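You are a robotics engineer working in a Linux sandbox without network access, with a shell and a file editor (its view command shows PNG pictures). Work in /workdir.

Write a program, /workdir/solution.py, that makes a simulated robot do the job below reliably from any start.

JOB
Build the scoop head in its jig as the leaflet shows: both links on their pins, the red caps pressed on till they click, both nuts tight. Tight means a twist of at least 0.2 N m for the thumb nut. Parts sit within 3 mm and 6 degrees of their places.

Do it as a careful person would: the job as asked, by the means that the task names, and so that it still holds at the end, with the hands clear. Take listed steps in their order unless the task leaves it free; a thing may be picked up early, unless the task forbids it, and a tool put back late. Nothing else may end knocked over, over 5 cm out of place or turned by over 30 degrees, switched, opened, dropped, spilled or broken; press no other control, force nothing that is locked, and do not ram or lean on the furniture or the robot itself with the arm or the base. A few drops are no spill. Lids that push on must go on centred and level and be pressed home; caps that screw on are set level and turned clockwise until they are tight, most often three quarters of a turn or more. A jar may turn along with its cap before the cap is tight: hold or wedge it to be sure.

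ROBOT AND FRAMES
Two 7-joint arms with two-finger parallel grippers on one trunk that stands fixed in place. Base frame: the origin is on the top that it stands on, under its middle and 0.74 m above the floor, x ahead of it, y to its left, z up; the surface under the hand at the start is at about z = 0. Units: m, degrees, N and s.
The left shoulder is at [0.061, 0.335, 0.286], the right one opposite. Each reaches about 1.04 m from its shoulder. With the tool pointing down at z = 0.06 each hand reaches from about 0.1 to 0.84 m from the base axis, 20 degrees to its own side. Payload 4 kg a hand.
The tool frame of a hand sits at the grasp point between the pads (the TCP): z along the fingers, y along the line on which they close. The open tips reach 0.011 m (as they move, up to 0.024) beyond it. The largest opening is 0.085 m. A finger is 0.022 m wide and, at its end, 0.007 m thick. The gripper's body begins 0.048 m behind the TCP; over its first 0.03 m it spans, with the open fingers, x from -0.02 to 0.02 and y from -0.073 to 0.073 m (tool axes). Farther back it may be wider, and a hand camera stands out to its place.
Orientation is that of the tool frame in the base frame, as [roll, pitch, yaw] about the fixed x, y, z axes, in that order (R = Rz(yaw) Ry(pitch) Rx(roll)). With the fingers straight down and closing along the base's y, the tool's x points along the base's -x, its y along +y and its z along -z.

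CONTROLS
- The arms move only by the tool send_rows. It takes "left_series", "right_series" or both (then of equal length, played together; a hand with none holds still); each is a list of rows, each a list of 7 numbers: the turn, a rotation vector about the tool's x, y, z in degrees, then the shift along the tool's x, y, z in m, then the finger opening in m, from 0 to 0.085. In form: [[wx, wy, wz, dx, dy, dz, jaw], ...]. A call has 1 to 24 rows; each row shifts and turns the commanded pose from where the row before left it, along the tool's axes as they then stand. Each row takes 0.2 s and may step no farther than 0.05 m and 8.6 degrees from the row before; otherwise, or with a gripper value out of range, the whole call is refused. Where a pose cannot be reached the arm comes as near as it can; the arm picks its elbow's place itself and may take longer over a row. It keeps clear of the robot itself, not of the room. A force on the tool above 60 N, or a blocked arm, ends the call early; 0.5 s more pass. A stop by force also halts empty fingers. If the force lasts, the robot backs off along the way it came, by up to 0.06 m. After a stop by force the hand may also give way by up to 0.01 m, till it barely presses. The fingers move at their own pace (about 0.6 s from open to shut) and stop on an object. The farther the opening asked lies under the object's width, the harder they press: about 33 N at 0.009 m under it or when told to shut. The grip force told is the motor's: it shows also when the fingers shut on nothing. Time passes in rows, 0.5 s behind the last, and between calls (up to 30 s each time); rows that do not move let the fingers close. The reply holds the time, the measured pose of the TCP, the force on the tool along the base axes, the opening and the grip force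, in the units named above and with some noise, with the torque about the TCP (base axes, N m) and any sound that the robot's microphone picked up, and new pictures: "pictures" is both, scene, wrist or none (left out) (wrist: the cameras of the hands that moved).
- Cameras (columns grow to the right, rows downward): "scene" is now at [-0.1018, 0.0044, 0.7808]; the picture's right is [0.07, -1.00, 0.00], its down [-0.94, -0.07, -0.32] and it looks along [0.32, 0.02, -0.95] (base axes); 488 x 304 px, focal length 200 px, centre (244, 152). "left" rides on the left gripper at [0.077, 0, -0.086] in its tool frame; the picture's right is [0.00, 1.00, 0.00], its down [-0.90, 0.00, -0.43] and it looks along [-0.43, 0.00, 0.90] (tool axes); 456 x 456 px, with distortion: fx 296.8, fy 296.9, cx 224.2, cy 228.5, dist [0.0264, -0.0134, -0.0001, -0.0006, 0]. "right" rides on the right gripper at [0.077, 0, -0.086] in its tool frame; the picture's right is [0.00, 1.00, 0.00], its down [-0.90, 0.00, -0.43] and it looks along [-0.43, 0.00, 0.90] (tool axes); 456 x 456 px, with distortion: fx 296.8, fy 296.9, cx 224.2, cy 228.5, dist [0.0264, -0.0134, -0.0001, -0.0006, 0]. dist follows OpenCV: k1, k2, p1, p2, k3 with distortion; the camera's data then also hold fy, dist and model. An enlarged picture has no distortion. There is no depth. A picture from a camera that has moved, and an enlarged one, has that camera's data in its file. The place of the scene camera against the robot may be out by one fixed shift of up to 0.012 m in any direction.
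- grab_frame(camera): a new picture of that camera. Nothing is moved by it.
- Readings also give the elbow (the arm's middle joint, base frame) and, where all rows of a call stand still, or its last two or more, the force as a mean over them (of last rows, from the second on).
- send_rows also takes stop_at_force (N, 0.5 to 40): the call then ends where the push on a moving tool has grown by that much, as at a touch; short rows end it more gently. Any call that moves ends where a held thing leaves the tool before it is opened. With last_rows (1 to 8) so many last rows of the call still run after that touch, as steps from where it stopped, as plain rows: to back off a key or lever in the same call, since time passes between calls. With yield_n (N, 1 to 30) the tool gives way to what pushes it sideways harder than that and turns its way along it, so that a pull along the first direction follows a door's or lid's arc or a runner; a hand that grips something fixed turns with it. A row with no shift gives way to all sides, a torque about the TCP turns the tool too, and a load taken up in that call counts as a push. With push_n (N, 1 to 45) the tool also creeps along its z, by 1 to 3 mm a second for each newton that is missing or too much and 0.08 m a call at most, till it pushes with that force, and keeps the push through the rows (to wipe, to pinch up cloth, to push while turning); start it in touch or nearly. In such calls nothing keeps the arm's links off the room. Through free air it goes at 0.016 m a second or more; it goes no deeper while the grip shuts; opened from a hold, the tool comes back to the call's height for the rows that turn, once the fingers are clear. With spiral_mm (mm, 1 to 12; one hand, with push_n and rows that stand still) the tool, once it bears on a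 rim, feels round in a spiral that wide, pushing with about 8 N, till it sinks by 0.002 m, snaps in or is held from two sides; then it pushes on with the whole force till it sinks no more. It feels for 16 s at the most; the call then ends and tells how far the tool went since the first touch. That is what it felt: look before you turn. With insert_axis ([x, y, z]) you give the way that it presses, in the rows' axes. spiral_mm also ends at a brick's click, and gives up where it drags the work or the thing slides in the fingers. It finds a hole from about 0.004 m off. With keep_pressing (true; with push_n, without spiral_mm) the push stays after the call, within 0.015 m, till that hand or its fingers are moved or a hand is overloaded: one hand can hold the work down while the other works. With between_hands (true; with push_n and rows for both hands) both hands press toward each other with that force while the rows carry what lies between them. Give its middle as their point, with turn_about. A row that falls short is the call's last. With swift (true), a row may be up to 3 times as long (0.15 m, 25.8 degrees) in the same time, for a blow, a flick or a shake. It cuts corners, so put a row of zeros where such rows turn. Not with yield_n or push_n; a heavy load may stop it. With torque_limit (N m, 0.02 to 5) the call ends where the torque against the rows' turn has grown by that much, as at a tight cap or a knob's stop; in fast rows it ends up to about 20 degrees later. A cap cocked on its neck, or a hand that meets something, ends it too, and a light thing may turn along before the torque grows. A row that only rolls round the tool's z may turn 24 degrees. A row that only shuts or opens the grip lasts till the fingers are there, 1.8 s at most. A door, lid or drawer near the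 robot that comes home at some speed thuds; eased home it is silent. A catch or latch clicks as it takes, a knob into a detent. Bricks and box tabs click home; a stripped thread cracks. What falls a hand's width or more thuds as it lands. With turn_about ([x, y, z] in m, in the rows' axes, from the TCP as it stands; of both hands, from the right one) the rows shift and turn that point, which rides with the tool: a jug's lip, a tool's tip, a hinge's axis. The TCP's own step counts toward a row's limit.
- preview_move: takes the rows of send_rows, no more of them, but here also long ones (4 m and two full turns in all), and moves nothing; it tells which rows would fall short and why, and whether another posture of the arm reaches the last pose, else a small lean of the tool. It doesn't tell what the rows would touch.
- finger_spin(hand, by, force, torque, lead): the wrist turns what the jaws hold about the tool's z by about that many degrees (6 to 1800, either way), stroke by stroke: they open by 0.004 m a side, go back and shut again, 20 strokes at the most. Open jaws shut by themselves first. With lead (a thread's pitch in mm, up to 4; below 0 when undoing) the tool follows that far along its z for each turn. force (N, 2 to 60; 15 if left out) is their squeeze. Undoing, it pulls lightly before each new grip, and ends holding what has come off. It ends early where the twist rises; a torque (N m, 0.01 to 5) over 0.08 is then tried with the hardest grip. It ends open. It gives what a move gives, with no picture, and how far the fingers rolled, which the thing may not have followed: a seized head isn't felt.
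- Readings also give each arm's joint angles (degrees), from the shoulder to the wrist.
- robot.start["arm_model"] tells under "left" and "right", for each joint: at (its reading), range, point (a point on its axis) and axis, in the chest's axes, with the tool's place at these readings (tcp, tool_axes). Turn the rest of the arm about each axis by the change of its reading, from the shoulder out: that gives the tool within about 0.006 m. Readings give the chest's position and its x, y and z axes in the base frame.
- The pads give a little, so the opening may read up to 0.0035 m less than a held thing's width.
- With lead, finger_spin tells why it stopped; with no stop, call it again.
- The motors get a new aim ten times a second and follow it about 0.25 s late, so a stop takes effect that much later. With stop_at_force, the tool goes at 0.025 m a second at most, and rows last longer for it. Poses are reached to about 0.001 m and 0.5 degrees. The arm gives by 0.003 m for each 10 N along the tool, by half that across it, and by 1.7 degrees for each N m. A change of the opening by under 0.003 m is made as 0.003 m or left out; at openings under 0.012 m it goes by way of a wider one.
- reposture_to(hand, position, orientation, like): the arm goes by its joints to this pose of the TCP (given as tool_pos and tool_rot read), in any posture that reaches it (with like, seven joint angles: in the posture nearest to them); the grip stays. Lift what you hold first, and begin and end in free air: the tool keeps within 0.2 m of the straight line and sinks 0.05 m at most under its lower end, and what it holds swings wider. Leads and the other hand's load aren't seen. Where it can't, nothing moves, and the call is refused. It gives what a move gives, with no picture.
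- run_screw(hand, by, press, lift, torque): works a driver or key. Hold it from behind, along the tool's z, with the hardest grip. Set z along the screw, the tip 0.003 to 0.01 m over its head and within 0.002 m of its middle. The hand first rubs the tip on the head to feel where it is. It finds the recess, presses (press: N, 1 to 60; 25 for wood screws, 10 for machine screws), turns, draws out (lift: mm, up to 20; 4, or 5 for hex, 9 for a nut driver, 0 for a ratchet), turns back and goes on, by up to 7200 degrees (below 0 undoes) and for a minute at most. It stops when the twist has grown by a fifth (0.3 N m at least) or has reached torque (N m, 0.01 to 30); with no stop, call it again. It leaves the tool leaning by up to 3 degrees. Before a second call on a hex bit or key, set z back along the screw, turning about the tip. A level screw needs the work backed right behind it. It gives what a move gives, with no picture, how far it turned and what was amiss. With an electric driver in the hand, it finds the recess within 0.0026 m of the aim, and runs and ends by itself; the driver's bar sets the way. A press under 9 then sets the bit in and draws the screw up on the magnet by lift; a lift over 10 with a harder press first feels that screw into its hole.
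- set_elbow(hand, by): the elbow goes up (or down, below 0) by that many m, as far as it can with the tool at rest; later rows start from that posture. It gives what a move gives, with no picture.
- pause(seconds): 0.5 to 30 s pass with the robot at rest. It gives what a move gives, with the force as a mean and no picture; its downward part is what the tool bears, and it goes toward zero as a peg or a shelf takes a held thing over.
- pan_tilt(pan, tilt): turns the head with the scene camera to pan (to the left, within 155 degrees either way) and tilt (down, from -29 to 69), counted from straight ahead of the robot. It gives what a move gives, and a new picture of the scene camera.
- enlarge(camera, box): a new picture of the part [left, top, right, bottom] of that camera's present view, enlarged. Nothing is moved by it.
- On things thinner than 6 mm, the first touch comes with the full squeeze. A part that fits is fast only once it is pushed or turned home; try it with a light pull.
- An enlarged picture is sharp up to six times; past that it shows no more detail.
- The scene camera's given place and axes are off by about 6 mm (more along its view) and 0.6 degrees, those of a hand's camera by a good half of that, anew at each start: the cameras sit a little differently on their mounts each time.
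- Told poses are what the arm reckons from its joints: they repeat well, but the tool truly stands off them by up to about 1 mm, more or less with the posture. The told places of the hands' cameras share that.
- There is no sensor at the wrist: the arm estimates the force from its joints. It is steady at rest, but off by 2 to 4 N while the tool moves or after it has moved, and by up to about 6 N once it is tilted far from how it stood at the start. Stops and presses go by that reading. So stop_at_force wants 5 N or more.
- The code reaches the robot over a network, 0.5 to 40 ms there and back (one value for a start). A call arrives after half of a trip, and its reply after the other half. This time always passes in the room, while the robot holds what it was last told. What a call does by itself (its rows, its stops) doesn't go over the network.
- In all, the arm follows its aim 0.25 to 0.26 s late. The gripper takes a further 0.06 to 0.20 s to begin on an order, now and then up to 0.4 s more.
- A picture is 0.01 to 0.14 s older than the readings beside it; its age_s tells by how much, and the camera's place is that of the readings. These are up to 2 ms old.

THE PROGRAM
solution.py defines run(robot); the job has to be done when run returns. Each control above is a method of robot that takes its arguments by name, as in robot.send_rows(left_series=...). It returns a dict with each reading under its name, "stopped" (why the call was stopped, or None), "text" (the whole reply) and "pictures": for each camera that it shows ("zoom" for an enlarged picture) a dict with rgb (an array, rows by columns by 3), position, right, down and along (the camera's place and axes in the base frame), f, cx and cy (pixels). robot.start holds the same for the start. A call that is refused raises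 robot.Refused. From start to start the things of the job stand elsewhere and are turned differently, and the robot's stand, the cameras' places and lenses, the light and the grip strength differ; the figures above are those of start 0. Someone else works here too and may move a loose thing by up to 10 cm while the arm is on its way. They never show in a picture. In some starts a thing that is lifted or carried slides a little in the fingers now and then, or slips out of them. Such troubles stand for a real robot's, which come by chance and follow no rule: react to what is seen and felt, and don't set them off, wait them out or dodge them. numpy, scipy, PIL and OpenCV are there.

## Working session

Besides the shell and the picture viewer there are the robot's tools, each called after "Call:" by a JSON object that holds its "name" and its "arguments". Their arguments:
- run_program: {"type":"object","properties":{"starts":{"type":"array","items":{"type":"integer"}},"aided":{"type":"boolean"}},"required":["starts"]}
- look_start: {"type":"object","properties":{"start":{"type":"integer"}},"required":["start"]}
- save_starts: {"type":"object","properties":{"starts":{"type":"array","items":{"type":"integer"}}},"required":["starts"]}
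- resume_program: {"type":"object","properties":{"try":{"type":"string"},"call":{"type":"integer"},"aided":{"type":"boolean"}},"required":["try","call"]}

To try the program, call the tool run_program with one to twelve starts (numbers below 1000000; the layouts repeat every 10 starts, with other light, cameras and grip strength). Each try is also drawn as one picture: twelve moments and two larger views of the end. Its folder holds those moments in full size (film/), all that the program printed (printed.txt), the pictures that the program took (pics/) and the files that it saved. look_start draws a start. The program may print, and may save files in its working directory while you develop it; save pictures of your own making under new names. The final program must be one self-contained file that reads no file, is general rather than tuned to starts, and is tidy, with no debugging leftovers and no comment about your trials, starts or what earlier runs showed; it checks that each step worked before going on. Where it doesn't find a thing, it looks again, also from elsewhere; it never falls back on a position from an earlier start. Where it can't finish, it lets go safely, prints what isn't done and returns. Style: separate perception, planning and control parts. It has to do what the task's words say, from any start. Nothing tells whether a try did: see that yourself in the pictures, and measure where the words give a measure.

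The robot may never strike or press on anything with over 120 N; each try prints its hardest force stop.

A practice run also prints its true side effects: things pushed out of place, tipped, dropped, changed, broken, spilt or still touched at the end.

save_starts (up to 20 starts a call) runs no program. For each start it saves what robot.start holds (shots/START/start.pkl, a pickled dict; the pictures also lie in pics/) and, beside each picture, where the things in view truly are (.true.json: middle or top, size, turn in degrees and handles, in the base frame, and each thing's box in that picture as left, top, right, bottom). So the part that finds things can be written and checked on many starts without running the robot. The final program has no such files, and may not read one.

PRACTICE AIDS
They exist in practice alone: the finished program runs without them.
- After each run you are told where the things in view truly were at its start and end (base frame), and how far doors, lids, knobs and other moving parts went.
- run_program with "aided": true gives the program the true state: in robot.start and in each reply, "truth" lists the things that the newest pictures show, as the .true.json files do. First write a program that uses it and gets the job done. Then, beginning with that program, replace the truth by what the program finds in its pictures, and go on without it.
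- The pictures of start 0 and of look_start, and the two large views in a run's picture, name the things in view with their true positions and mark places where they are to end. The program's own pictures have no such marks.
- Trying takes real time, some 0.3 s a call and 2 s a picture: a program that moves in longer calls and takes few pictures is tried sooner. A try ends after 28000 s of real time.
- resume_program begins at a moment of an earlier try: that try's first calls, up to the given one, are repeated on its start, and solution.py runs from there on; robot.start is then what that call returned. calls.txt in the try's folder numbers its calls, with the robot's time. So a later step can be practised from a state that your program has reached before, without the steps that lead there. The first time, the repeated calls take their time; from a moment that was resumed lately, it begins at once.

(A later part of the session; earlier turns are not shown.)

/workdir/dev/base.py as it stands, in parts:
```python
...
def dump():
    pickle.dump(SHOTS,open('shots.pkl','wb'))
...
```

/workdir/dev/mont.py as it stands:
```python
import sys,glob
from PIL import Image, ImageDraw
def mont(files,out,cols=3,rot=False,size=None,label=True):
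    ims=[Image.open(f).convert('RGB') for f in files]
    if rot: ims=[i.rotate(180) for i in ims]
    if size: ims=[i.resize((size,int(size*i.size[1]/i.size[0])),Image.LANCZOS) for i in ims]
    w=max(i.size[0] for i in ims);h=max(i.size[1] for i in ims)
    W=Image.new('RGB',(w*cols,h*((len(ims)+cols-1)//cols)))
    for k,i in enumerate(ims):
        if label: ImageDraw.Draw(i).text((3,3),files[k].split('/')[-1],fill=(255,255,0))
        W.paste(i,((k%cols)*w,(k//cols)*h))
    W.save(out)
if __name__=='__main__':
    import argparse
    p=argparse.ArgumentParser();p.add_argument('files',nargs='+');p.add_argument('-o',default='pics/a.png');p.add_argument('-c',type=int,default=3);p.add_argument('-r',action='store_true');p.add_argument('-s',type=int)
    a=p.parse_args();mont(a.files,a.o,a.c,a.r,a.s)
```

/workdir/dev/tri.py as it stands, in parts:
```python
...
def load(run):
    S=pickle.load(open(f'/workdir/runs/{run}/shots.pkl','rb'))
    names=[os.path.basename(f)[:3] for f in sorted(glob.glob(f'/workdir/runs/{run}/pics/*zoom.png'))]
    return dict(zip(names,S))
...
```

View /workdir/pics/a.png

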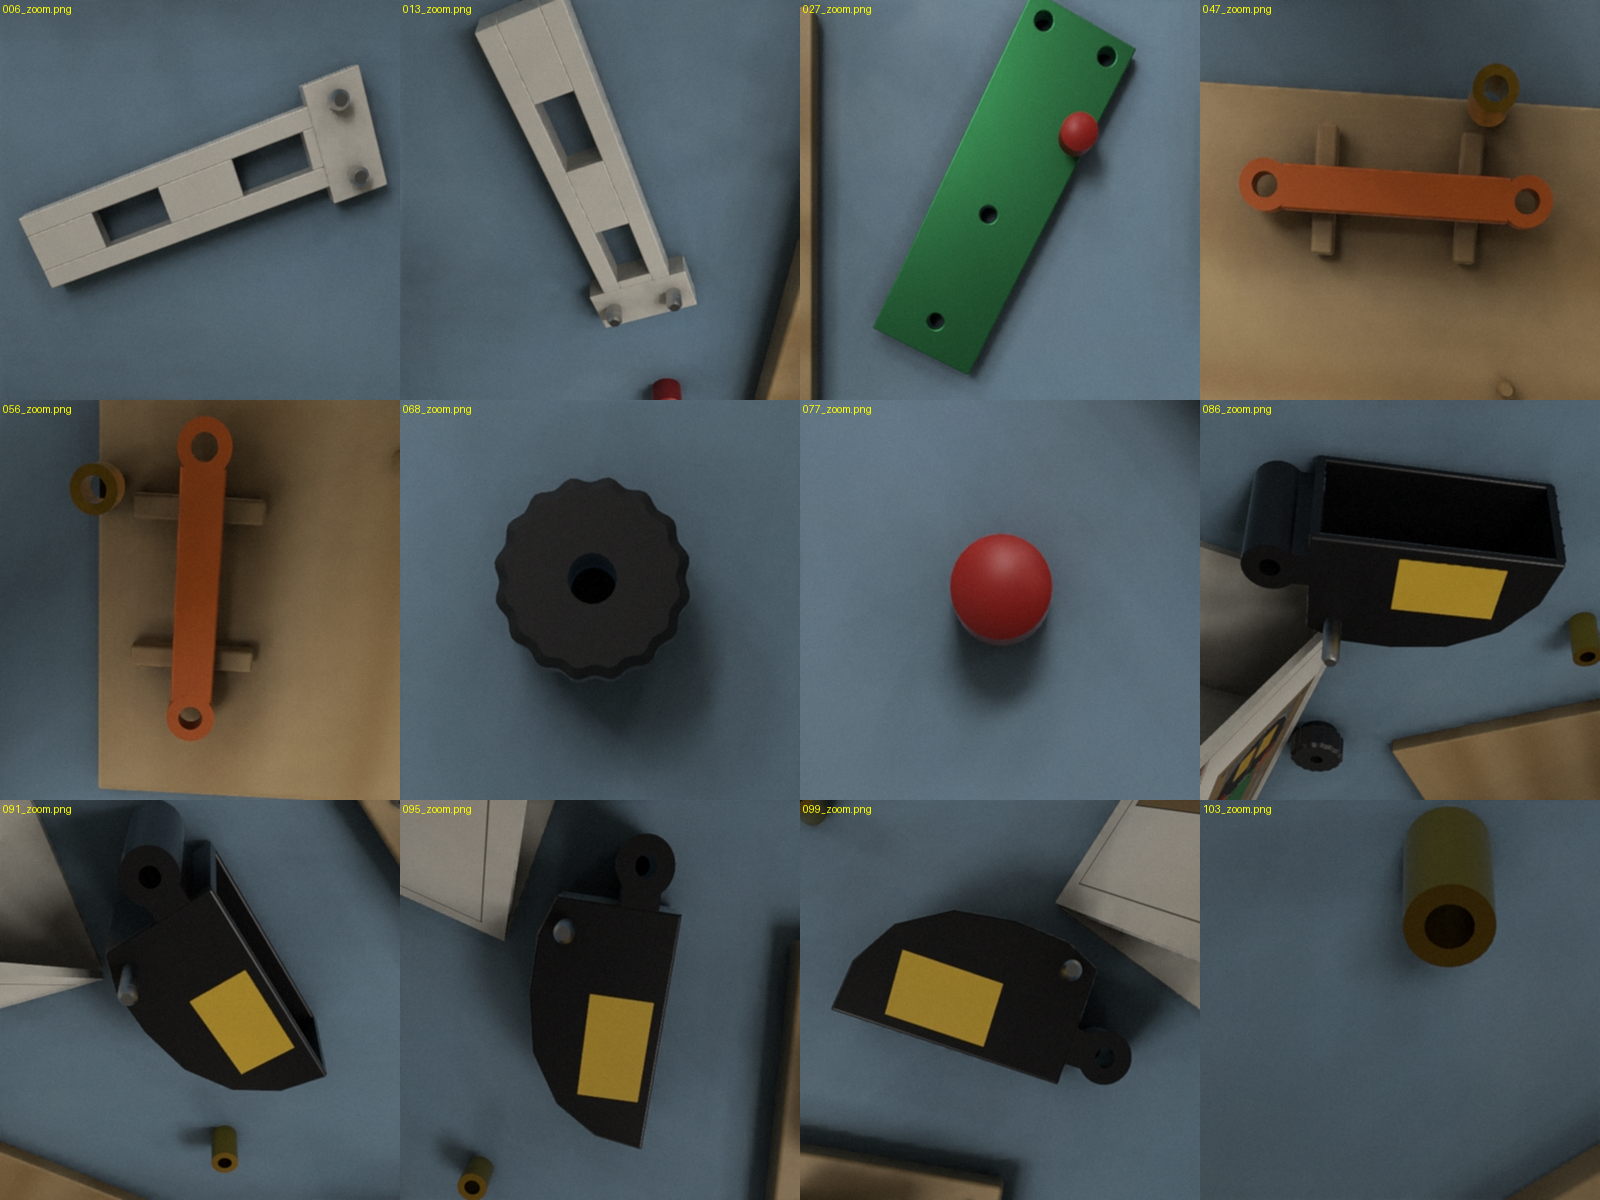

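View /workdir/pics/b.png

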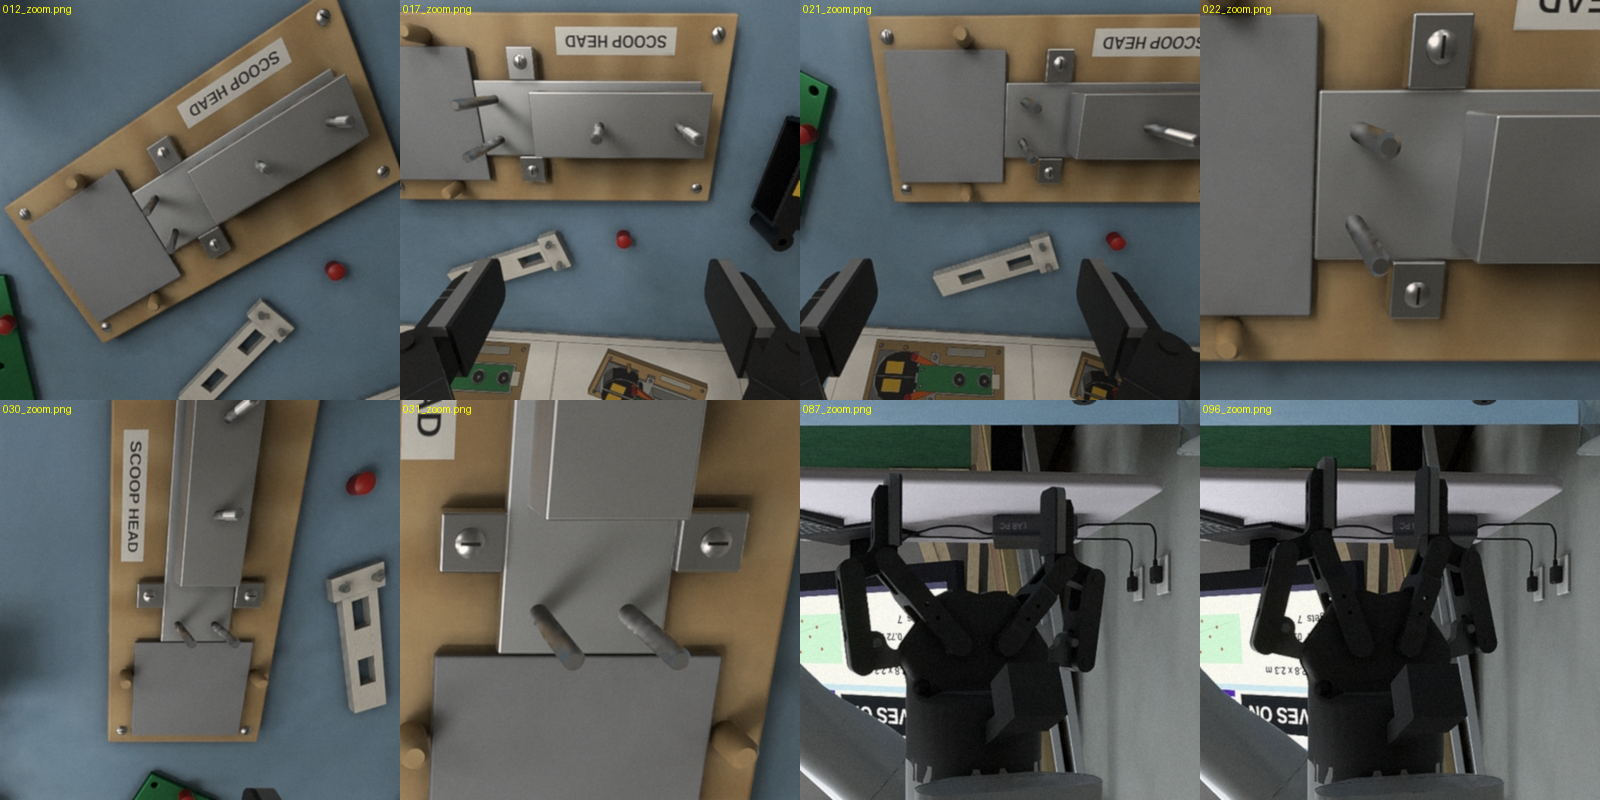

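```bash
cd /workdir; df -h . | tail -1; cat > solution.py <<'E'
import pickle, os, numpy as np
def run(robot):
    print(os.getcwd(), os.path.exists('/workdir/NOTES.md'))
    tiles=[]
    for r in range(4):
        for c in range(4):
            z=robot.enlarge(camera='scene',box=[122*c,76*r,122*c+122,76*r+76])['pictures']['zoom']
            tiles.append(z)
    print([(round(z['f'],1),round(z['cx'],1),round(z['cy'],1),z['rgb'].shape) for z in tiles[:6]])
    s=robot.start['pictures']['scene']
    print({k:v for k,v in s.items() if k!='rgb'})
    pickle.dump((robot.start,tiles),open('tiles.pkl','wb'))
E
python3 - <<'E'
import pickle,numpy as np
np.set_printoptions(precision=1,suppress=True,linewidth=200)
for s in range(30):
    S=pickle.load(open(f'/workdir/shots/{s}/start.pkl','rb'))
    print(s,S['left_joint angles'],(np.array(S['left_tool_pos'])*1000).round(),S['right_joint angles'],(np.array(S['right_tool_pos'])*1000).round(),S['head pan, tilt'], S['chest position'])
E
```

```text
/dev/vda        252G  1.6G   80G   2% /
0 [14.3, 11.4, 50.6, 92.5, -8.8, 80.4, -142.8] [398. 498. 334.] [47.3, 20.8, 0.6, 68.9, -0.2, 90.3, 133.3] [376.  10. 372.] [4.3, 71.2] [-0.0, -0.0001, 0.2858]
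1 [23.9, 38.5, -17.8, 54.2, 11.0, 88.7, 141.6] [542.  29. 302.] [-42.8, 4.1, 22.1, 91.8, -1.6, 84.3, -115.0] [ 218. -637.  365.] [-15.8, 66.1] [0.0, 0.0001, 0.2858]
2 [106.3, -36.9, 76.8, 104.8, 35.9, 85.8, 144.3] [392. 377. 298.] [43.9, 20.3, -1.8, 84.7, 0.7, 75.0, 134.3] [376. -10. 290.] [0.3, 69.2] [-0.0002, -0.0001, 0.2857]
3 [26.3, 39.4, -14.9, 52.9, 9.4, 88.6, 141.7] [544.  17. 297.] [31.7, 29.9, 63.6, 82.6, -26.7, 83.7, -148.3] [ 517. -384.  301.] [-30.5, 67.4] [-0.0, 0.0001, 0.2859]
4 [-28.3, 25.0, -58.9, 81.2, 21.4, 85.5, 150.3] [478. 258. 338.] [22.9, 11.7, -19.2, 86.1, 3.9, 82.8, 137.8] [366. -88. 350.] [-6.4, 67.7] [-0.0, 0.0001, 0.2858]
5 [21.3, 37.9, -21.9, 53.5, 13.0, 90.6, 141.2] [542.  40. 314.] [112.7, -31.0, 67.0, 99.4, 28.3, 93.3, 132.8] [ 359. -287.  361.] [-15.8, 68.4] [0.0002, -0.0, 0.2858]
6 [44.2, 36.8, -2.8, 43.2, 1.8, 99.9, 133.9] [454. -69. 368.] [11.4, 14.4, 50.0, 88.6, -11.1, 82.1, -140.7] [ 415. -507.  338.] [-38.0, 63.6] [0.0002, 0.0, 0.286]
7 [39.2, 45.4, 3.6, 38.8, -2.6, 95.8, 143.0] [542. -48. 303.] [16.5, 20.4, 56.1, 79.1, -16.9, 89.2, -141.9] [ 460. -483.  363.] [-31.0, 68.8] [-0.0001, -0.0002, 0.2859]
8 [12.7, 24.4, -28.8, 81.9, 11.8, 76.7, 138.0] [451.  88. 290.] [115.4, -39.5, 75.6, 97.5, 38.1, 93.1, 138.6] [ 414. -352.  326.] [-13.7, 68.0] [-0.0, -0.0, 0.2858]
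9 [-1.0, 20.9, 38.5, 85.8, -13.1, 77.7, -139.6] [452. 534. 300.] [49.1, 20.8, 3.7, 76.9, -1.3, 82.2, 134.6] [376.   6. 327.] [-3.9, 68.8] [0.0001, -0.0001, 0.2859]
10 [-7.5, 1.3, 17.9, 91.6, -0.3, 87.1, -154.4] [357. 466. 381.] [50.7, 27.2, 0.4, 79.9, -0.2, 73.0, 129.7] [372.  51. 259.] [8.1, 70.7] [0.0002, -0.0001, 0.2857]
11 [27.3, 39.5, -14.1, 49.5, 8.9, 91.8, 142.0] [543.  14. 313.] [-47.6, 4.8, 18.0, 91.7, -1.5, 83.8, -114.3] [ 216. -643.  361.] [-33.6, 68.8] [-0.0, -0.0, 0.2857]
12 [14.9, 6.2, 37.8, 92.0, -3.9, 83.0, -156.8] [400. 440. 356.] [46.3, 21.2, -0.3, 79.5, 0.1, 79.4, 133.4] [376.   5. 311.] [1.1, 69.9] [0.0001, 0.0001, 0.2859]
13 [34.1, 30.1, -11.2, 51.8, 5.7, 98.6, 137.1] [460.   0. 389.] [91.7, -24.5, 59.7, 101.6, 21.0, 91.3, 146.1] [ 330. -319.  371.] [9.8, 64.2] [-0.0, 0.0, 0.2859]
14 [-17.8, 22.6, -40.3, 89.0, 14.8, 73.9, 155.6] [481. 253. 281.] [-0.9, 20.3, -40.6, 80.9, 13.0, 83.5, 140.7] [ 439. -136.  339.] [-22.7, 68.8] [-0.0001, -0.0, 0.2858]
15 [36.5, 32.9, -11.5, 47.1, 6.4, 100.6, 134.9] [459. -24. 388.] [120.7, -40.8, 78.5, 97.3, 39.9, 91.9, 135.6] [ 428. -335.  313.] [-35.3, 68.8] [0.0, 0.0, 0.286]
16 [33.5, 42.6, -6.3, 42.1, 4.3, 95.5, 142.2] [543. -20. 317.] [4.9, 9.4, 36.9, 98.3, -5.8, 74.0, -146.7] [ 390. -491.  305.] [-14.8, 62.6] [0.0002, 0.0001, 0.2858]
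17 [34.6, 47.8, -15.6, 34.9, 11.6, 98.2, 136.6] [540. -61. 306.] [-5.0, 5.0, 30.0, 91.8, -2.5, 83.9, -144.8] [ 359. -514.  361.] [-27.7, 67.7] [-0.0002, -0.0002, 0.2857]
18 [13.5, 19.6, -22.4, 80.0, 7.4, 81.8, 144.2] [445. 116. 330.] [37.8, 21.4, 66.0, 92.9, -19.8, 78.6, -149.3] [ 459. -392.  302.] [-9.9, 65.1] [-0.0002, -0.0, 0.2858]
19 [33.6, 21.7, 74.7, 94.9, -21.3, 79.7, -136.2] [428. 459. 307.] [48.4, 26.0, -1.5, 81.7, 0.6, 72.2, 130.1] [374.  38. 259.] [18.2, 64.2] [-0.0001, 0.0001, 0.2857]
20 [-22.7, 23.4, 23.4, 81.6, -9.3, 77.0, -133.5] [430. 618. 290.] [51.0, 26.0, 0.0, 70.6, 0.0, 83.3, 129.0] [372.  57. 318.] [18.7, 68.5] [0.0002, -0.0, 0.2856]
21 [32.6, 29.3, -12.4, 55.9, 6.1, 95.3, 137.0] [461.   6. 374.] [-47.3, 5.1, 18.6, 94.3, -1.7, 80.8, -113.9] [ 214. -644.  345.] [-18.1, 65.4] [0.0001, -0.0002, 0.2858]
22 [-8.3, 19.6, 33.0, 78.6, -10.6, 84.7, -139.2] [444. 557. 342.] [49.0, 24.2, 0.4, 78.1, -0.2, 77.7, 131.3] [375.  32. 294.] [9.1, 71.6] [0.0001, 0.0, 0.2858]
23 [18.9, 23.6, -23.2, 68.5, 9.0, 89.6, 139.6] [454.  73. 362.] [112.6, -32.2, 67.2, 102.4, 29.4, 91.1, 131.6] [ 357. -290.  345.] [-3.2, 63.4] [-0.0, -0.0, 0.2859]
24 [-13.5, 4.7, -29.7, 93.7, 2.4, 82.2, 163.6] [386. 250. 354.] [15.7, 7.2, -22.3, 84.7, 2.9, 88.7, 142.2] [ 354. -125.  387.] [-24.0, 68.8] [-0.0, -0.0001, 0.2859]
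25 [31.4, 40.8, -7.8, 43.5, 5.1, 96.0, 143.3] [543.  -1. 329.] [22.5, 12.4, 55.9, 86.7, -10.3, 86.3, -146.6] [ 417. -468.  365.] [-25.3, 68.8] [0.0001, 0.0, 0.2858]
26 [45.5, 37.8, 0.7, 37.5, -0.4, 104.6, 134.8] [455. -71. 388.] [-1.3, 25.8, 36.2, 82.2, -15.2, 76.8, -141.8] [ 491. -526.  280.] [-9.4, 64.1] [-0.0, -0.0001, 0.2858]
27 [34.0, 47.0, -15.3, 34.5, 11.3, 99.4, 137.3] [541. -52. 316.] [-23.7, 23.4, 19.3, 80.3, -7.7, 77.7, -137.0] [ 440. -608.  294.] [-30.8, 64.7] [0.0, -0.0002, 0.2858]
28 [20.9, 36.9, -21.2, 52.9, 12.6, 92.0, 142.4] [541.  49. 327.] [-44.7, 39.0, -87.0, 92.8, 38.9, 86.0, 135.2] [ 455. -296.  289.] [-14.5, 68.8] [-0.0, 0.0, 0.2857]
29 [-20.4, 18.9, 22.1, 80.6, -7.2, 81.8, -137.5] [423. 588. 328.] [50.8, 25.3, 0.9, 72.1, -0.4, 82.7, 130.1] [373.  48. 316.] [13.1, 61.4] [-0.0001, 0.0001, 0.2859]
```

Call:
{"name": "run_program", "arguments": {"starts": [10,11,12,13,14,15,16,17,18,19]}}

```text
start 10: the program ran to its end; ended at 0 s after 16 calls; force stops 0; side effects: none; picture: runs/011_start10/film.png
truly, at the start (base frame, m): scoop jaw middle [0.278, 0.311, 0.029], turned -98.0 degrees; bush middle [0.201, 0.362, 0.01], turned 47.0 degrees; scoop jaw middle [0.003, -0.108, 0.029], turned -117.0 degrees; link middle [0.212, -0.262, 0.019], turned -94.0 degrees; slider middle [0.367, 0.056, 0.009], turned -160.0 degrees; cover plate middle [0.258, -0.123, 0.004], turned -117.0 degrees; pin cap middle [0.336, 0.169, 0.007], turned -156.0 degrees; thumb nut middle [0.394, 0.396, 0.009], turned -18.0 degrees; pin cap middle [0.236, -0.092, 0.015], turned 13.0 degrees; thumb nut middle [0.413, -0.381, 0.009], turned -111.0 degrees; scoop leaflet middle [0.559, 0.092, 0.133], turned -94.0 degrees; parts board middle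 [0.181, 0.483, 0.009], turned -70.0 degrees; parts board middle [0.269, -0.265, 0.009], turned -94.0 degrees
truly, at the end (base frame, m): scoop jaw middle [0.278, 0.311, 0.029], turned -98.0 degrees; bush middle [0.201, 0.362, 0.01], turned 47.0 degrees; scoop jaw middle [0.003, -0.108, 0.029], turned -117.0 degrees; link middle [0.212, -0.262, 0.019], turned -94.0 degrees; slider middle [0.367, 0.056, 0.009], turned -160.0 degrees; cover plate middle [0.258, -0.123, 0.004], turned -117.0 degrees; pin cap middle [0.336, 0.169, 0.007], turned -156.0 degrees; thumb nut middle [0.394, 0.396, 0.009], turned -18.0 degrees; pin cap middle [0.236, -0.092, 0.015], turned 13.0 degrees; thumb nut middle [0.413, -0.381, 0.009], turned -111.0 degrees; scoop leaflet middle [0.559, 0.092, 0.133], turned -94.0 degrees; parts board middle [0.181, 0.483, 0.009], turned -70.0 degrees; parts board middle [0.269, -0.265, 0.009], turned -94.0 degrees
/workdir/runs/011_start10 True
[(1011.3, 976.0, 608.0, (304, 488, 3)), (1011.3, 488.0, 608.0, (304, 488, 3)), (1011.3, 0.0, 608.0, (304, 488, 3)), (1011.3, -488.0, 608.0, (304, 488, 3)), (1011.3, 976.0, 304.0, (304, 488, 3)), (1011.3, 488.0, 304.0, (304, 488, 3))]
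{'position': array([-0.1013,  0.0084,  0.7813]), 'right': array([ 0.1399, -0.9902,  0.    ]), 'down': array([-0.9343, -0.1321, -0.3311]), 'along': array([ 0.3278,  0.0463, -0.9436]), 'f': 252.8, 'cx': 244.0, 'cy': 152.0, 'age_s': 0.043}

start 11: the program ran to its end; ended at 0 s after 16 calls; force stops 0; side effects: none; picture: runs/011_start11/film.png
truly, at the start (base frame, m): scoop jaw middle [0.166, 0.031, 0.029], turned -156.0 degrees; link middle [0.278, 0.171, 0.019], turned -93.0 degrees; scoop jaw middle [0.372, -0.411, 0.029], turned -93.0 degrees; bush middle [0.337, -0.637, 0.018], turned -8.0 degrees; link middle [0.215, -0.586, 0.019], turned -91.0 degrees; slider middle [0.343, 0.007, 0.009], turned -2.0 degrees; cover plate middle [0.187, -0.446, 0.004], turned -65.0 degrees; thumb nut middle [0.291, 0.048, 0.009], turned 79.0 degrees; pin cap middle [0.139, -0.594, 0.007], turned 149.0 degrees; thumb nut middle [0.131, -0.522, 0.009], turned -133.0 degrees; scoop leaflet middle [0.554, -0.211, 0.133], turned -93.0 degrees; parts board middle [0.272, -0.587, 0.009], turned -91.0 degrees; insulating tape middle [0.622, 0.245, 0.01], turned -90.0 degrees; parts board middle [0.335, 0.168, 0.009], turned -93.0 degrees
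truly, at the end (base frame, m): scoop jaw middle [0.166, 0.031, 0.029], turned -156.0 degrees; link middle [0.278, 0.171, 0.019], turned -93.0 degrees; scoop jaw middle [0.372, -0.411, 0.029], turned -93.0 degrees; bush middle [0.337, -0.637, 0.018], turned -8.0 degrees; link middle [0.215, -0.586, 0.019], turned -91.0 degrees; slider middle [0.343, 0.007, 0.009], turned -2.0 degrees; cover plate middle [0.187, -0.446, 0.004], turned -65.0 degrees; thumb nut middle [0.291, 0.048, 0.009], turned 79.0 degrees; pin cap middle [0.139, -0.594, 0.007], turned 149.0 degrees; thumb nut middle [0.131, -0.522, 0.009], turned -133.0 degrees; scoop leaflet middle [0.554, -0.211, 0.133], turned -93.0 degrees; parts board middle [0.272, -0.587, 0.009], turned -91.0 degrees; insulating tape middle [0.622, 0.245, 0.01], turned -90.0 degrees; parts board middle [0.335, 0.168, 0.009], turned -93.0 degrees
/workdir/runs/011_start11 True
[(822.7, 976.0, 608.0, (304, 488, 3)), (822.7, 488.0, 608.0, (304, 488, 3)), (822.7, 0.0, 608.0, (304, 488, 3)), (822.7, -488.0, 608.0, (304, 488, 3)), (822.7, 976.0, 304.0, (304, 488, 3)), (822.7, 488.0, 304.0, (304, 488, 3))]
{'position': array([-0.108 , -0.0345,  0.7833]), 'right': array([-0.5534, -0.8329,  0.    ]), 'down': array([-0.7763,  0.5158, -0.3624]), 'along': array([ 0.3018, -0.2005, -0.932 ]), 'f': 205.7, 'cx': 244.0, 'cy': 152.0, 'age_s': 0.048}

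start 12: the program ran to its end; ended at 0 s after 16 calls; force stops 0; side effects: none; picture: runs/011_start12/film.png
truly, at the start (base frame, m): scoop jaw middle [0.369, 0.064, 0.029], turned -102.0 degrees; bush middle [0.281, 0.421, 0.01], turned 164.0 degrees; link middle [0.45, 0.474, 0.019], turned -113.0 degrees; scoop jaw middle [0.278, -0.036, 0.029], turned -78.0 degrees; link middle [-0.176, -0.054, 0.019], turned -138.0 degrees; slider middle [0.201, 0.324, 0.009], turned -14.0 degrees; cover plate middle [0.11, -0.079, 0.004], turned -166.0 degrees; pin cap middle [0.483, 0.167, 0.007], turned -125.0 degrees; thumb nut middle [0.466, 0.231, 0.009], turned -167.0 degrees; thumb nut middle [0.269, -0.209, 0.009], turned 109.0 degrees; scoop leaflet middle [0.514, -0.047, 0.133], turned -131.0 degrees; parts board middle [0.502, 0.452, 0.009], turned -113.0 degrees
truly, at the end (base frame, m): scoop jaw middle [0.369, 0.064, 0.029], turned -102.0 degrees; bush middle [0.281, 0.421, 0.01], turned 164.0 degrees; link middle [0.45, 0.474, 0.019], turned -113.0 degrees; scoop jaw middle [0.278, -0.036, 0.029], turned -78.0 degrees; link middle [-0.176, -0.054, 0.019], turned -138.0 degrees; slider middle [0.201, 0.324, 0.009], turned -14.0 degrees; cover plate middle [0.11, -0.079, 0.004], turned -166.0 degrees; pin cap middle [0.483, 0.167, 0.007], turned -125.0 degrees; thumb nut middle [0.466, 0.231, 0.009], turned -167.0 degrees; thumb nut middle [0.269, -0.209, 0.009], turned 109.0 degrees; scoop leaflet middle [0.514, -0.047, 0.133], turned -131.0 degrees; parts board middle [0.502, 0.452, 0.009], turned -113.0 degrees
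/workdir/runs/011_start12 True
[(1005.0, 976.0, 608.0, (304, 488, 3)), (1005.0, 488.0, 608.0, (304, 488, 3)), (1005.0, 0.0, 608.0, (304, 488, 3)), (1005.0, -488.0, 608.0, (304, 488, 3)), (1005.0, 976.0, 304.0, (304, 488, 3)), (1005.0, 488.0, 304.0, (304, 488, 3))]
{'position': array([-0.0995,  0.0012,  0.7821]), 'right': array([ 0.0196, -0.9998,  0.    ]), 'down': array([-0.9389, -0.0185, -0.3436]), 'along': array([ 0.3435,  0.0067, -0.9391]), 'f': 251.2, 'cx': 244.0, 'cy': 152.0, 'age_s': 0.038}

start 13: the program ran to its end; ended at 0 s after 16 calls; force stops 0; side effects: none; picture: runs/011_start13/film.png
truly, at the start (base frame, m): scoop jaw middle [0.269, -0.201, 0.029], turned 71.0 degrees; link middle [0.069, -0.224, 0.019], turned 4.0 degrees; scoop jaw middle [0.571, -0.206, 0.029], turned 73.0 degrees; bush middle [0.913, -0.175, 0.01], turned 119.0 degrees; link middle [0.8, -0.159, 0.019], turned 3.0 degrees; slider middle [0.053, 0.182, 0.009], turned -110.0 degrees; cover plate middle [0.554, 0.072, 0.004], turned -82.0 degrees; thumb nut middle [0.147, -0.186, 0.013], turned -91.0 degrees; pin cap middle [0.749, 0.018, 0.007], turned -41.0 degrees; thumb nut middle [0.662, 0.051, 0.009], turned 161.0 degrees; scoop leaflet middle [0.436, 0.238, 0.133], turned -1.0 degrees
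truly, at the end (base frame, m): scoop jaw middle [0.269, -0.201, 0.029], turned 71.0 degrees; link middle [0.069, -0.224, 0.019], turned 4.0 degrees; scoop jaw middle [0.571, -0.206, 0.029], turned 73.0 degrees; bush middle [0.913, -0.175, 0.01], turned 119.0 degrees; link middle [0.8, -0.159, 0.019], turned 3.0 degrees; slider middle [0.053, 0.182, 0.009], turned -110.0 degrees; cover plate middle [0.554, 0.072, 0.004], turned -82.0 degrees; thumb nut middle [0.147, -0.186, 0.013], turned -91.0 degrees; pin cap middle [0.749, 0.018, 0.007], turned -41.0 degrees; thumb nut middle [0.662, 0.051, 0.009], turned 161.0 degrees; scoop leaflet middle [0.436, 0.238, 0.133], turned -1.0 degrees
/workdir/runs/011_start13 True
[(907.2, 976.0, 608.0, (304, 488, 3)), (907.2, 488.0, 608.0, (304, 488, 3)), (907.2, 0.0, 608.0, (304, 488, 3)), (907.2, -488.0, 608.0, (304, 488, 3)), (907.2, 976.0, 304.0, (304, 488, 3)), (907.2, 488.0, 304.0, (304, 488, 3))]
{'position': array([-0.0916,  0.0118,  0.7885]), 'right': array([ 0.1698, -0.9855,  0.    ]), 'down': array([-0.8874, -0.1529, -0.435 ]), 'along': array([ 0.4286,  0.0739, -0.9004]), 'f': 226.8, 'cx': 244.0, 'cy': 152.0, 'age_s': 0.037}

start 14: the program ran to its end; ended at 0 s after 16 calls; force stops 0; side effects: none; picture: runs/011_start14/film.png
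truly, at the start (base frame, m): scoop jaw middle [0.112, 0.07, 0.029], turned -9.0 degrees; bush middle [0.36, 0.099, 0.01], turned -44.0 degrees; link middle [0.186, 0.291, 0.019], turned -85.0 degrees; scoop jaw middle [0.246, -0.319, 0.029], turned 84.0 degrees; slider middle [0.201, 0.169, 0.009], turned -100.0 degrees; cover plate middle [0.351, -0.182, 0.004], turned 10.0 degrees; pin cap middle [0.305, 0.088, 0.007], turned -5.0 degrees; thumb nut middle [0.312, 0.267, 0.017], turned 102.0 degrees; scoop leaflet middle [0.526, 0.019, 0.133], turned -82.0 degrees; insulating tape middle [0.622, 0.345, 0.01], turned -90.0 degrees; parts board middle [0.243, 0.297, 0.009], turned -85.0 degrees
truly, at the end (base frame, m): scoop jaw middle [0.112, 0.07, 0.029], turned -9.0 degrees; bush middle [0.36, 0.099, 0.01], turned -44.0 degrees; link middle [0.186, 0.291, 0.019], turned -85.0 degrees; scoop jaw middle [0.246, -0.319, 0.029], turned 84.0 degrees; slider middle [0.201, 0.169, 0.009], turned -100.0 degrees; cover plate middle [0.351, -0.182, 0.004], turned 10.0 degrees; pin cap middle [0.305, 0.088, 0.007], turned -5.0 degrees; thumb nut middle [0.312, 0.267, 0.017], turned 102.0 degrees; scoop leaflet middle [0.526, 0.019, 0.133], turned -82.0 degrees; insulating tape middle [0.622, 0.345, 0.01], turned -90.0 degrees; parts board middle [0.243, 0.297, 0.009], turned -85.0 degrees
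/workdir/runs/011_start14 True
[(756.3, 976.0, 608.0, (304, 488, 3)), (756.3, 488.0, 608.0, (304, 488, 3)), (756.3, 0.0, 608.0, (304, 488, 3)), (756.3, -488.0, 608.0, (304, 488, 3)), (756.3, 976.0, 304.0, (304, 488, 3)), (756.3, 488.0, 304.0, (304, 488, 3))]
{'position': array([-0.1024, -0.0241,  0.7833]), 'right': array([-0.3859, -0.9225,  0.    ]), 'down': array([-0.8598,  0.3597, -0.3624]), 'along': array([ 0.3343, -0.1398, -0.932 ]), 'f': 189.1, 'cx': 244.0, 'cy': 152.0, 'age_s': 0.046}

start 15: the program ran to its end; ended at 0 s after 16 calls; force stops 0; side effects: none; picture: runs/011_start15/film.png
truly, at the start (base frame, m): scoop jaw middle [0.126, 0.122, 0.029], turned -114.0 degrees; link middle [0.309, 0.21, 0.019], turned -110.0 degrees; scoop jaw middle [0.067, -0.501, 0.029], turned -55.0 degrees; link middle [0.215, -0.624, 0.019], turned -84.0 degrees; slider middle [0.324, 0.009, 0.009], turned -36.0 degrees; cover plate middle [0.257, -0.409, 0.004], turned -107.0 degrees; thumb nut middle [0.391, 0.142, 0.017], turned 73.0 degrees; pin cap middle [0.35, -0.335, 0.007], turned -122.0 degrees; scoop leaflet middle [0.528, -0.14, 0.133], turned -98.0 degrees; safety goggles middle [0.592, -0.665, 0.037], turned -105.0 degrees; parts board middle [0.272, -0.617, 0.009], turned -84.0 degrees
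truly, at the end (base frame, m): scoop jaw middle [0.126, 0.122, 0.029], turned -114.0 degrees; link middle [0.309, 0.21, 0.019], turned -110.0 degrees; scoop jaw middle [0.067, -0.501, 0.029], turned -55.0 degrees; link middle [0.215, -0.624, 0.019], turned -84.0 degrees; slider middle [0.324, 0.009, 0.009], turned -36.0 degrees; cover plate middle [0.257, -0.409, 0.004], turned -107.0 degrees; thumb nut middle [0.391, 0.142, 0.017], turned 73.0 degrees; pin cap middle [0.35, -0.335, 0.007], turned -122.0 degrees; scoop leaflet middle [0.528, -0.14, 0.133], turned -98.0 degrees; safety goggles middle [0.592, -0.665, 0.037], turned -105.0 degrees; parts board middle [0.272, -0.617, 0.009], turned -84.0 degrees
/workdir/runs/011_start15 True
[(841.3, 976.0, 608.0, (304, 488, 3)), (841.3, 488.0, 608.0, (304, 488, 3)), (841.3, 0.0, 608.0, (304, 488, 3)), (841.3, -488.0, 608.0, (304, 488, 3)), (841.3, 976.0, 304.0, (304, 488, 3)), (841.3, 488.0, 304.0, (304, 488, 3))]
{'position': array([-0.109 , -0.0359,  0.7833]), 'right': array([-0.5777, -0.8163,  0.    ]), 'down': array([-0.7608,  0.5384, -0.3624]), 'along': array([ 0.2958, -0.2093, -0.932 ]), 'f': 210.3, 'cx': 244.0, 'cy': 152.0, 'age_s': 0.038}

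start 16: the program ran to its end; ended at 1 s after 16 calls; force stops 0; side effects: none; picture: runs/011_start16/film.png
truly, at the start (base frame, m): scoop jaw middle [0.193, -0.293, 0.029], turned -15.0 degrees; link middle [0.09, 0.097, 0.019], turned -42.0 degrees; scoop jaw middle [0.337, -0.377, 0.029], turned 138.0 degrees; bush middle [0.439, -0.309, 0.01], turned -180.0 degrees; link middle [0.52, -0.532, 0.019], turned -75.0 degrees; slider middle [0.096, -0.098, 0.009], turned -3.0 degrees; cover plate middle [0.481, -0.352, 0.004], turned -41.0 degrees; thumb nut middle [0.174, 0.031, 0.009], turned -98.0 degrees; pin cap middle [0.665, -0.251, 0.007], turned -30.0 degrees; thumb nut middle [0.503, -0.342, 0.017], turned 32.0 degrees; scoop leaflet middle [0.553, -0.012, 0.133], turned -34.0 degrees; parts board middle [0.575, -0.517, 0.009], turned -75.0 degrees
truly, at the end (base frame, m): scoop jaw middle [0.193, -0.293, 0.029], turned -15.0 degrees; link middle [0.09, 0.097, 0.019], turned -42.0 degrees; scoop jaw middle [0.337, -0.377, 0.029], turned 138.0 degrees; bush middle [0.439, -0.309, 0.01], turned -180.0 degrees; link middle [0.52, -0.532, 0.019], turned -75.0 degrees; slider middle [0.096, -0.098, 0.009], turned -3.0 degrees; cover plate middle [0.481, -0.352, 0.004], turned -41.0 degrees; thumb nut middle [0.174, 0.031, 0.009], turned -98.0 degrees; pin cap middle [0.665, -0.251, 0.007], turned -30.0 degrees; thumb nut middle [0.503, -0.342, 0.017], turned 32.0 degrees; scoop leaflet middle [0.553, -0.012, 0.133], turned -34.0 degrees; parts board middle [0.575, -0.517, 0.009], turned -75.0 degrees
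/workdir/runs/011_start16 True
[(958.9, 976.0, 608.0, (304, 488, 3)), (958.9, 488.0, 608.0, (304, 488, 3)), (958.9, 0.0, 608.0, (304, 488, 3)), (958.9, -488.0, 608.0, (304, 488, 3)), (958.9, 976.0, 304.0, (304, 488, 3)), (958.9, 488.0, 304.0, (304, 488, 3))]
{'position': array([-0.0905, -0.0184,  0.7906]), 'right': array([-0.2557, -0.9668,  0.    ]), 'down': array([-0.858 ,  0.227 , -0.4608]), 'along': array([ 0.4455, -0.1178, -0.8875]), 'f': 239.7, 'cx': 244.0, 'cy': 152.0, 'age_s': 0.05}

start 17: the program ran to its end; ended at 0 s after 16 calls; force stops 0; side effects: none; picture: runs/011_start17/film.png
truly, at the start (base frame, m): scoop jaw middle [0.332, 0.041, 0.029], turned -120.0 degrees; bush middle [0.412, 0.033, 0.01], turned 109.0 degrees; link middle [0.197, 0.209, 0.019], turned -76.0 degrees; scoop jaw middle [0.093, -0.572, 0.029], turned 12.0 degrees; bush middle [0.182, -0.377, 0.01], turned 116.0 degrees; link middle [0.19, -0.58, 0.019], turned -90.0 degrees; slider middle [0.149, 0.033, 0.009], turned -60.0 degrees; cover plate middle [0.367, -0.319, 0.004], turned -175.0 degrees; thumb nut middle [0.062, 0.182, 0.009], turned -118.0 degrees; pin cap middle [0.458, -0.492, 0.007], turned -134.0 degrees; thumb nut middle [0.302, -0.74, 0.009], turned -120.0 degrees; scoop leaflet middle [0.539, -0.148, 0.133], turned -90.0 degrees; parts board middle [0.247, -0.58, 0.009], turned -90.0 degrees; safety goggles middle [0.592, -0.665, 0.037], turned -105.0 degrees; insulating tape middle [0.622, 0.245, 0.01], turned -90.0 degrees
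truly, at the end (base frame, m): scoop jaw middle [0.332, 0.041, 0.029], turned -120.0 degrees; bush middle [0.412, 0.033, 0.01], turned 109.0 degrees; link middle [0.197, 0.209, 0.019], turned -76.0 degrees; scoop jaw middle [0.093, -0.572, 0.029], turned 12.0 degrees; bush middle [0.182, -0.377, 0.01], turned 116.0 degrees; link middle [0.19, -0.58, 0.019], turned -90.0 degrees; slider middle [0.149, 0.033, 0.009], turned -60.0 degrees; cover plate middle [0.367, -0.319, 0.004], turned -175.0 degrees; thumb nut middle [0.062, 0.182, 0.009], turned -118.0 degrees; pin cap middle [0.458, -0.492, 0.007], turned -134.0 degrees; thumb nut middle [0.302, -0.74, 0.009], turned -120.0 degrees; scoop leaflet middle [0.539, -0.148, 0.133], turned -90.0 degrees; parts board middle [0.247, -0.58, 0.009], turned -90.0 degrees; safety goggles middle [0.592, -0.665, 0.037], turned -105.0 degrees; insulating tape middle [0.622, 0.245, 0.01], turned -90.0 degrees
/workdir/runs/011_start17 True
[(923.7, 976.0, 608.0, (304, 488, 3)), (923.7, 488.0, 608.0, (304, 488, 3)), (923.7, 0.0, 608.0, (304, 488, 3)), (923.7, -488.0, 608.0, (304, 488, 3)), (923.7, 976.0, 304.0, (304, 488, 3)), (923.7, 488.0, 304.0, (304, 488, 3))]
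{'position': array([-0.1032, -0.0299,  0.7845]), 'right': array([-0.4651, -0.8853,  0.    ]), 'down': array([-0.8188,  0.4301, -0.3801]), 'along': array([ 0.3365, -0.1768, -0.9249]), 'f': 230.9, 'cx': 244.0, 'cy': 152.0, 'age_s': 0.055}

start 18: the program ran to its end; ended at 0 s after 16 calls; force stops 0; side effects: none; picture: runs/011_start18/film.png
truly, at the start (base frame, m): scoop jaw middle [0.04, -0.129, 0.029], turned 23.0 degrees; link middle [0.275, 0.292, 0.019], turned -62.0 degrees; scoop jaw middle [0.191, -0.275, 0.029], turned -100.0 degrees; bush middle [0.336, -0.301, 0.01], turned -4.0 degrees; slider middle [0.338, 0.115, 0.009], turned 80.0 degrees; cover plate middle [0.22, -0.358, 0.004], turned -87.0 degrees; thumb nut middle [0.13, 0.16, 0.009], turned -119.0 degrees; pin cap middle [0.325, -0.369, 0.007], turned -42.0 degrees; thumb nut middle [0.407, -0.204, 0.009], turned -8.0 degrees; scoop leaflet middle [0.549, -0.17, 0.133], turned -90.0 degrees; safety goggles middle [0.592, -0.565, 0.037], turned -105.0 degrees; parts board middle [0.325, 0.319, 0.009], turned -62.0 degrees; insulating tape middle [0.622, 0.345, 0.01], turned -90.0 degrees; parts board middle [0.16, -0.511, 0.009], turned -87.0 degrees
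truly, at the end (base frame, m): scoop jaw middle [0.04, -0.129, 0.029], turned 23.0 degrees; link middle [0.275, 0.292, 0.019], turned -62.0 degrees; scoop jaw middle [0.191, -0.275, 0.029], turned -100.0 degrees; bush middle [0.336, -0.301, 0.01], turned -4.0 degrees; slider middle [0.338, 0.115, 0.009], turned 80.0 degrees; cover plate middle [0.22, -0.358, 0.004], turned -87.0 degrees; thumb nut middle [0.13, 0.16, 0.009], turned -119.0 degrees; pin cap middle [0.325, -0.369, 0.007], turned -42.0 degrees; thumb nut middle [0.407, -0.204, 0.009], turned -8.0 degrees; scoop leaflet middle [0.549, -0.17, 0.133], turned -90.0 degrees; safety goggles middle [0.592, -0.565, 0.037], turned -105.0 degrees; parts board middle [0.325, 0.319, 0.009], turned -62.0 degrees; insulating tape middle [0.622, 0.345, 0.01], turned -90.0 degrees; parts board middle [0.16, -0.511, 0.009], turned -87.0 degrees
/workdir/runs/011_start18 True
[(870.7, 976.0, 608.0, (304, 488, 3)), (870.7, 488.0, 608.0, (304, 488, 3)), (870.7, 0.0, 608.0, (304, 488, 3)), (870.7, -488.0, 608.0, (304, 488, 3)), (870.7, 976.0, 304.0, (304, 488, 3)), (870.7, 488.0, 304.0, (304, 488, 3))]
{'position': array([-0.0929, -0.0117,  0.7875]), 'right': array([-0.1725, -0.985 ,  0.    ]), 'down': array([-0.8934,  0.1565, -0.4211]), 'along': array([ 0.4148, -0.0727, -0.907 ]), 'f': 217.7, 'cx': 244.0, 'cy': 152.0, 'age_s': 0.031}

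start 19: the program ran to its end; ended at 0 s after 16 calls; force stops 0; side effects: none; picture: runs/011_start19/film.png
truly, at the start (base frame, m): scoop jaw middle [0.37, 0.183, 0.029], turned 21.0 degrees; scoop jaw middle [0.112, 0.115, 0.029], turned -170.0 degrees; link middle [0.176, -0.302, 0.019], turned -86.0 degrees; slider middle [0.436, 0.428, 0.009], turned -35.0 degrees; cover plate middle [0.33, -0.065, 0.004], turned -82.0 degrees; pin cap middle [0.325, 0.335, 0.007], turned 81.0 degrees; thumb nut middle [0.226, 0.35, 0.009], turned -146.0 degrees; pin cap middle [0.435, -0.212, 0.007], turned -172.0 degrees; thumb nut middle [0.309, -0.346, 0.017], turned -69.0 degrees; scoop leaflet middle [0.565, 0.1, 0.133], turned -84.0 degrees; parts board middle [0.234, 0.502, 0.009], turned -79.0 degrees; insulating tape middle [0.622, 0.545, 0.01], turned -90.0 degrees; parts board middle [0.233, -0.298, 0.009], turned -86.0 degrees
truly, at the end (base frame, m): scoop jaw middle [0.37, 0.183, 0.029], turned 21.0 degrees; scoop jaw middle [0.112, 0.115, 0.029], turned -170.0 degrees; link middle [0.176, -0.302, 0.019], turned -86.0 degrees; slider middle [0.436, 0.428, 0.009], turned -35.0 degrees; cover plate middle [0.33, -0.065, 0.004], turned -82.0 degrees; pin cap middle [0.325, 0.335, 0.007], turned 81.0 degrees; thumb nut middle [0.226, 0.35, 0.009], turned -146.0 degrees; pin cap middle [0.435, -0.212, 0.007], turned -172.0 degrees; thumb nut middle [0.309, -0.346, 0.017], turned -69.0 degrees; scoop leaflet middle [0.565, 0.1, 0.133], turned -84.0 degrees; parts board middle [0.234, 0.502, 0.009], turned -79.0 degrees; insulating tape middle [0.622, 0.545, 0.01], turned -90.0 degrees; parts board middle [0.233, -0.298, 0.009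], turned -86.0 degrees
/workdir/runs/011_start19 True
[(802.8, 976.0, 608.0, (304, 488, 3)), (802.8, 488.0, 608.0, (304, 488, 3)), (802.8, 0.0, 608.0, (304, 488, 3)), (802.8, -488.0, 608.0, (304, 488, 3)), (802.8, 976.0, 304.0, (304, 488, 3)), (802.8, 488.0, 304.0, (304, 488, 3))]
{'position': array([-0.094 ,  0.0217,  0.7886]), 'right': array([ 0.3113, -0.9503,  0.    ]), 'down': array([-0.8554, -0.2802, -0.4357]), 'along': array([ 0.414 ,  0.1356, -0.9001]), 'f': 200.7, 'cx': 244.0, 'cy': 152.0, 'age_s': 0.116}
```

```bash
cd /workdir
python3 - <<'E'
import pickle,numpy as np,cv2
for s in range(10,20):
    st,t=pickle.load(open(f'/workdir/runs/011_start{s}/tiles.pkl','rb'))
    im=np.vstack([np.hstack([z['rgb'] for z in t[4*r:4*r+4]]) for r in range(4)])
    cv2.imwrite(f'/workdir/pics/mos{s}.png',im[...,::-1])
E
python3 dev/mont.py pics/mos1[2356].png -c 2 -s 976 -o pics/a.png
```

```text
(no output)
```

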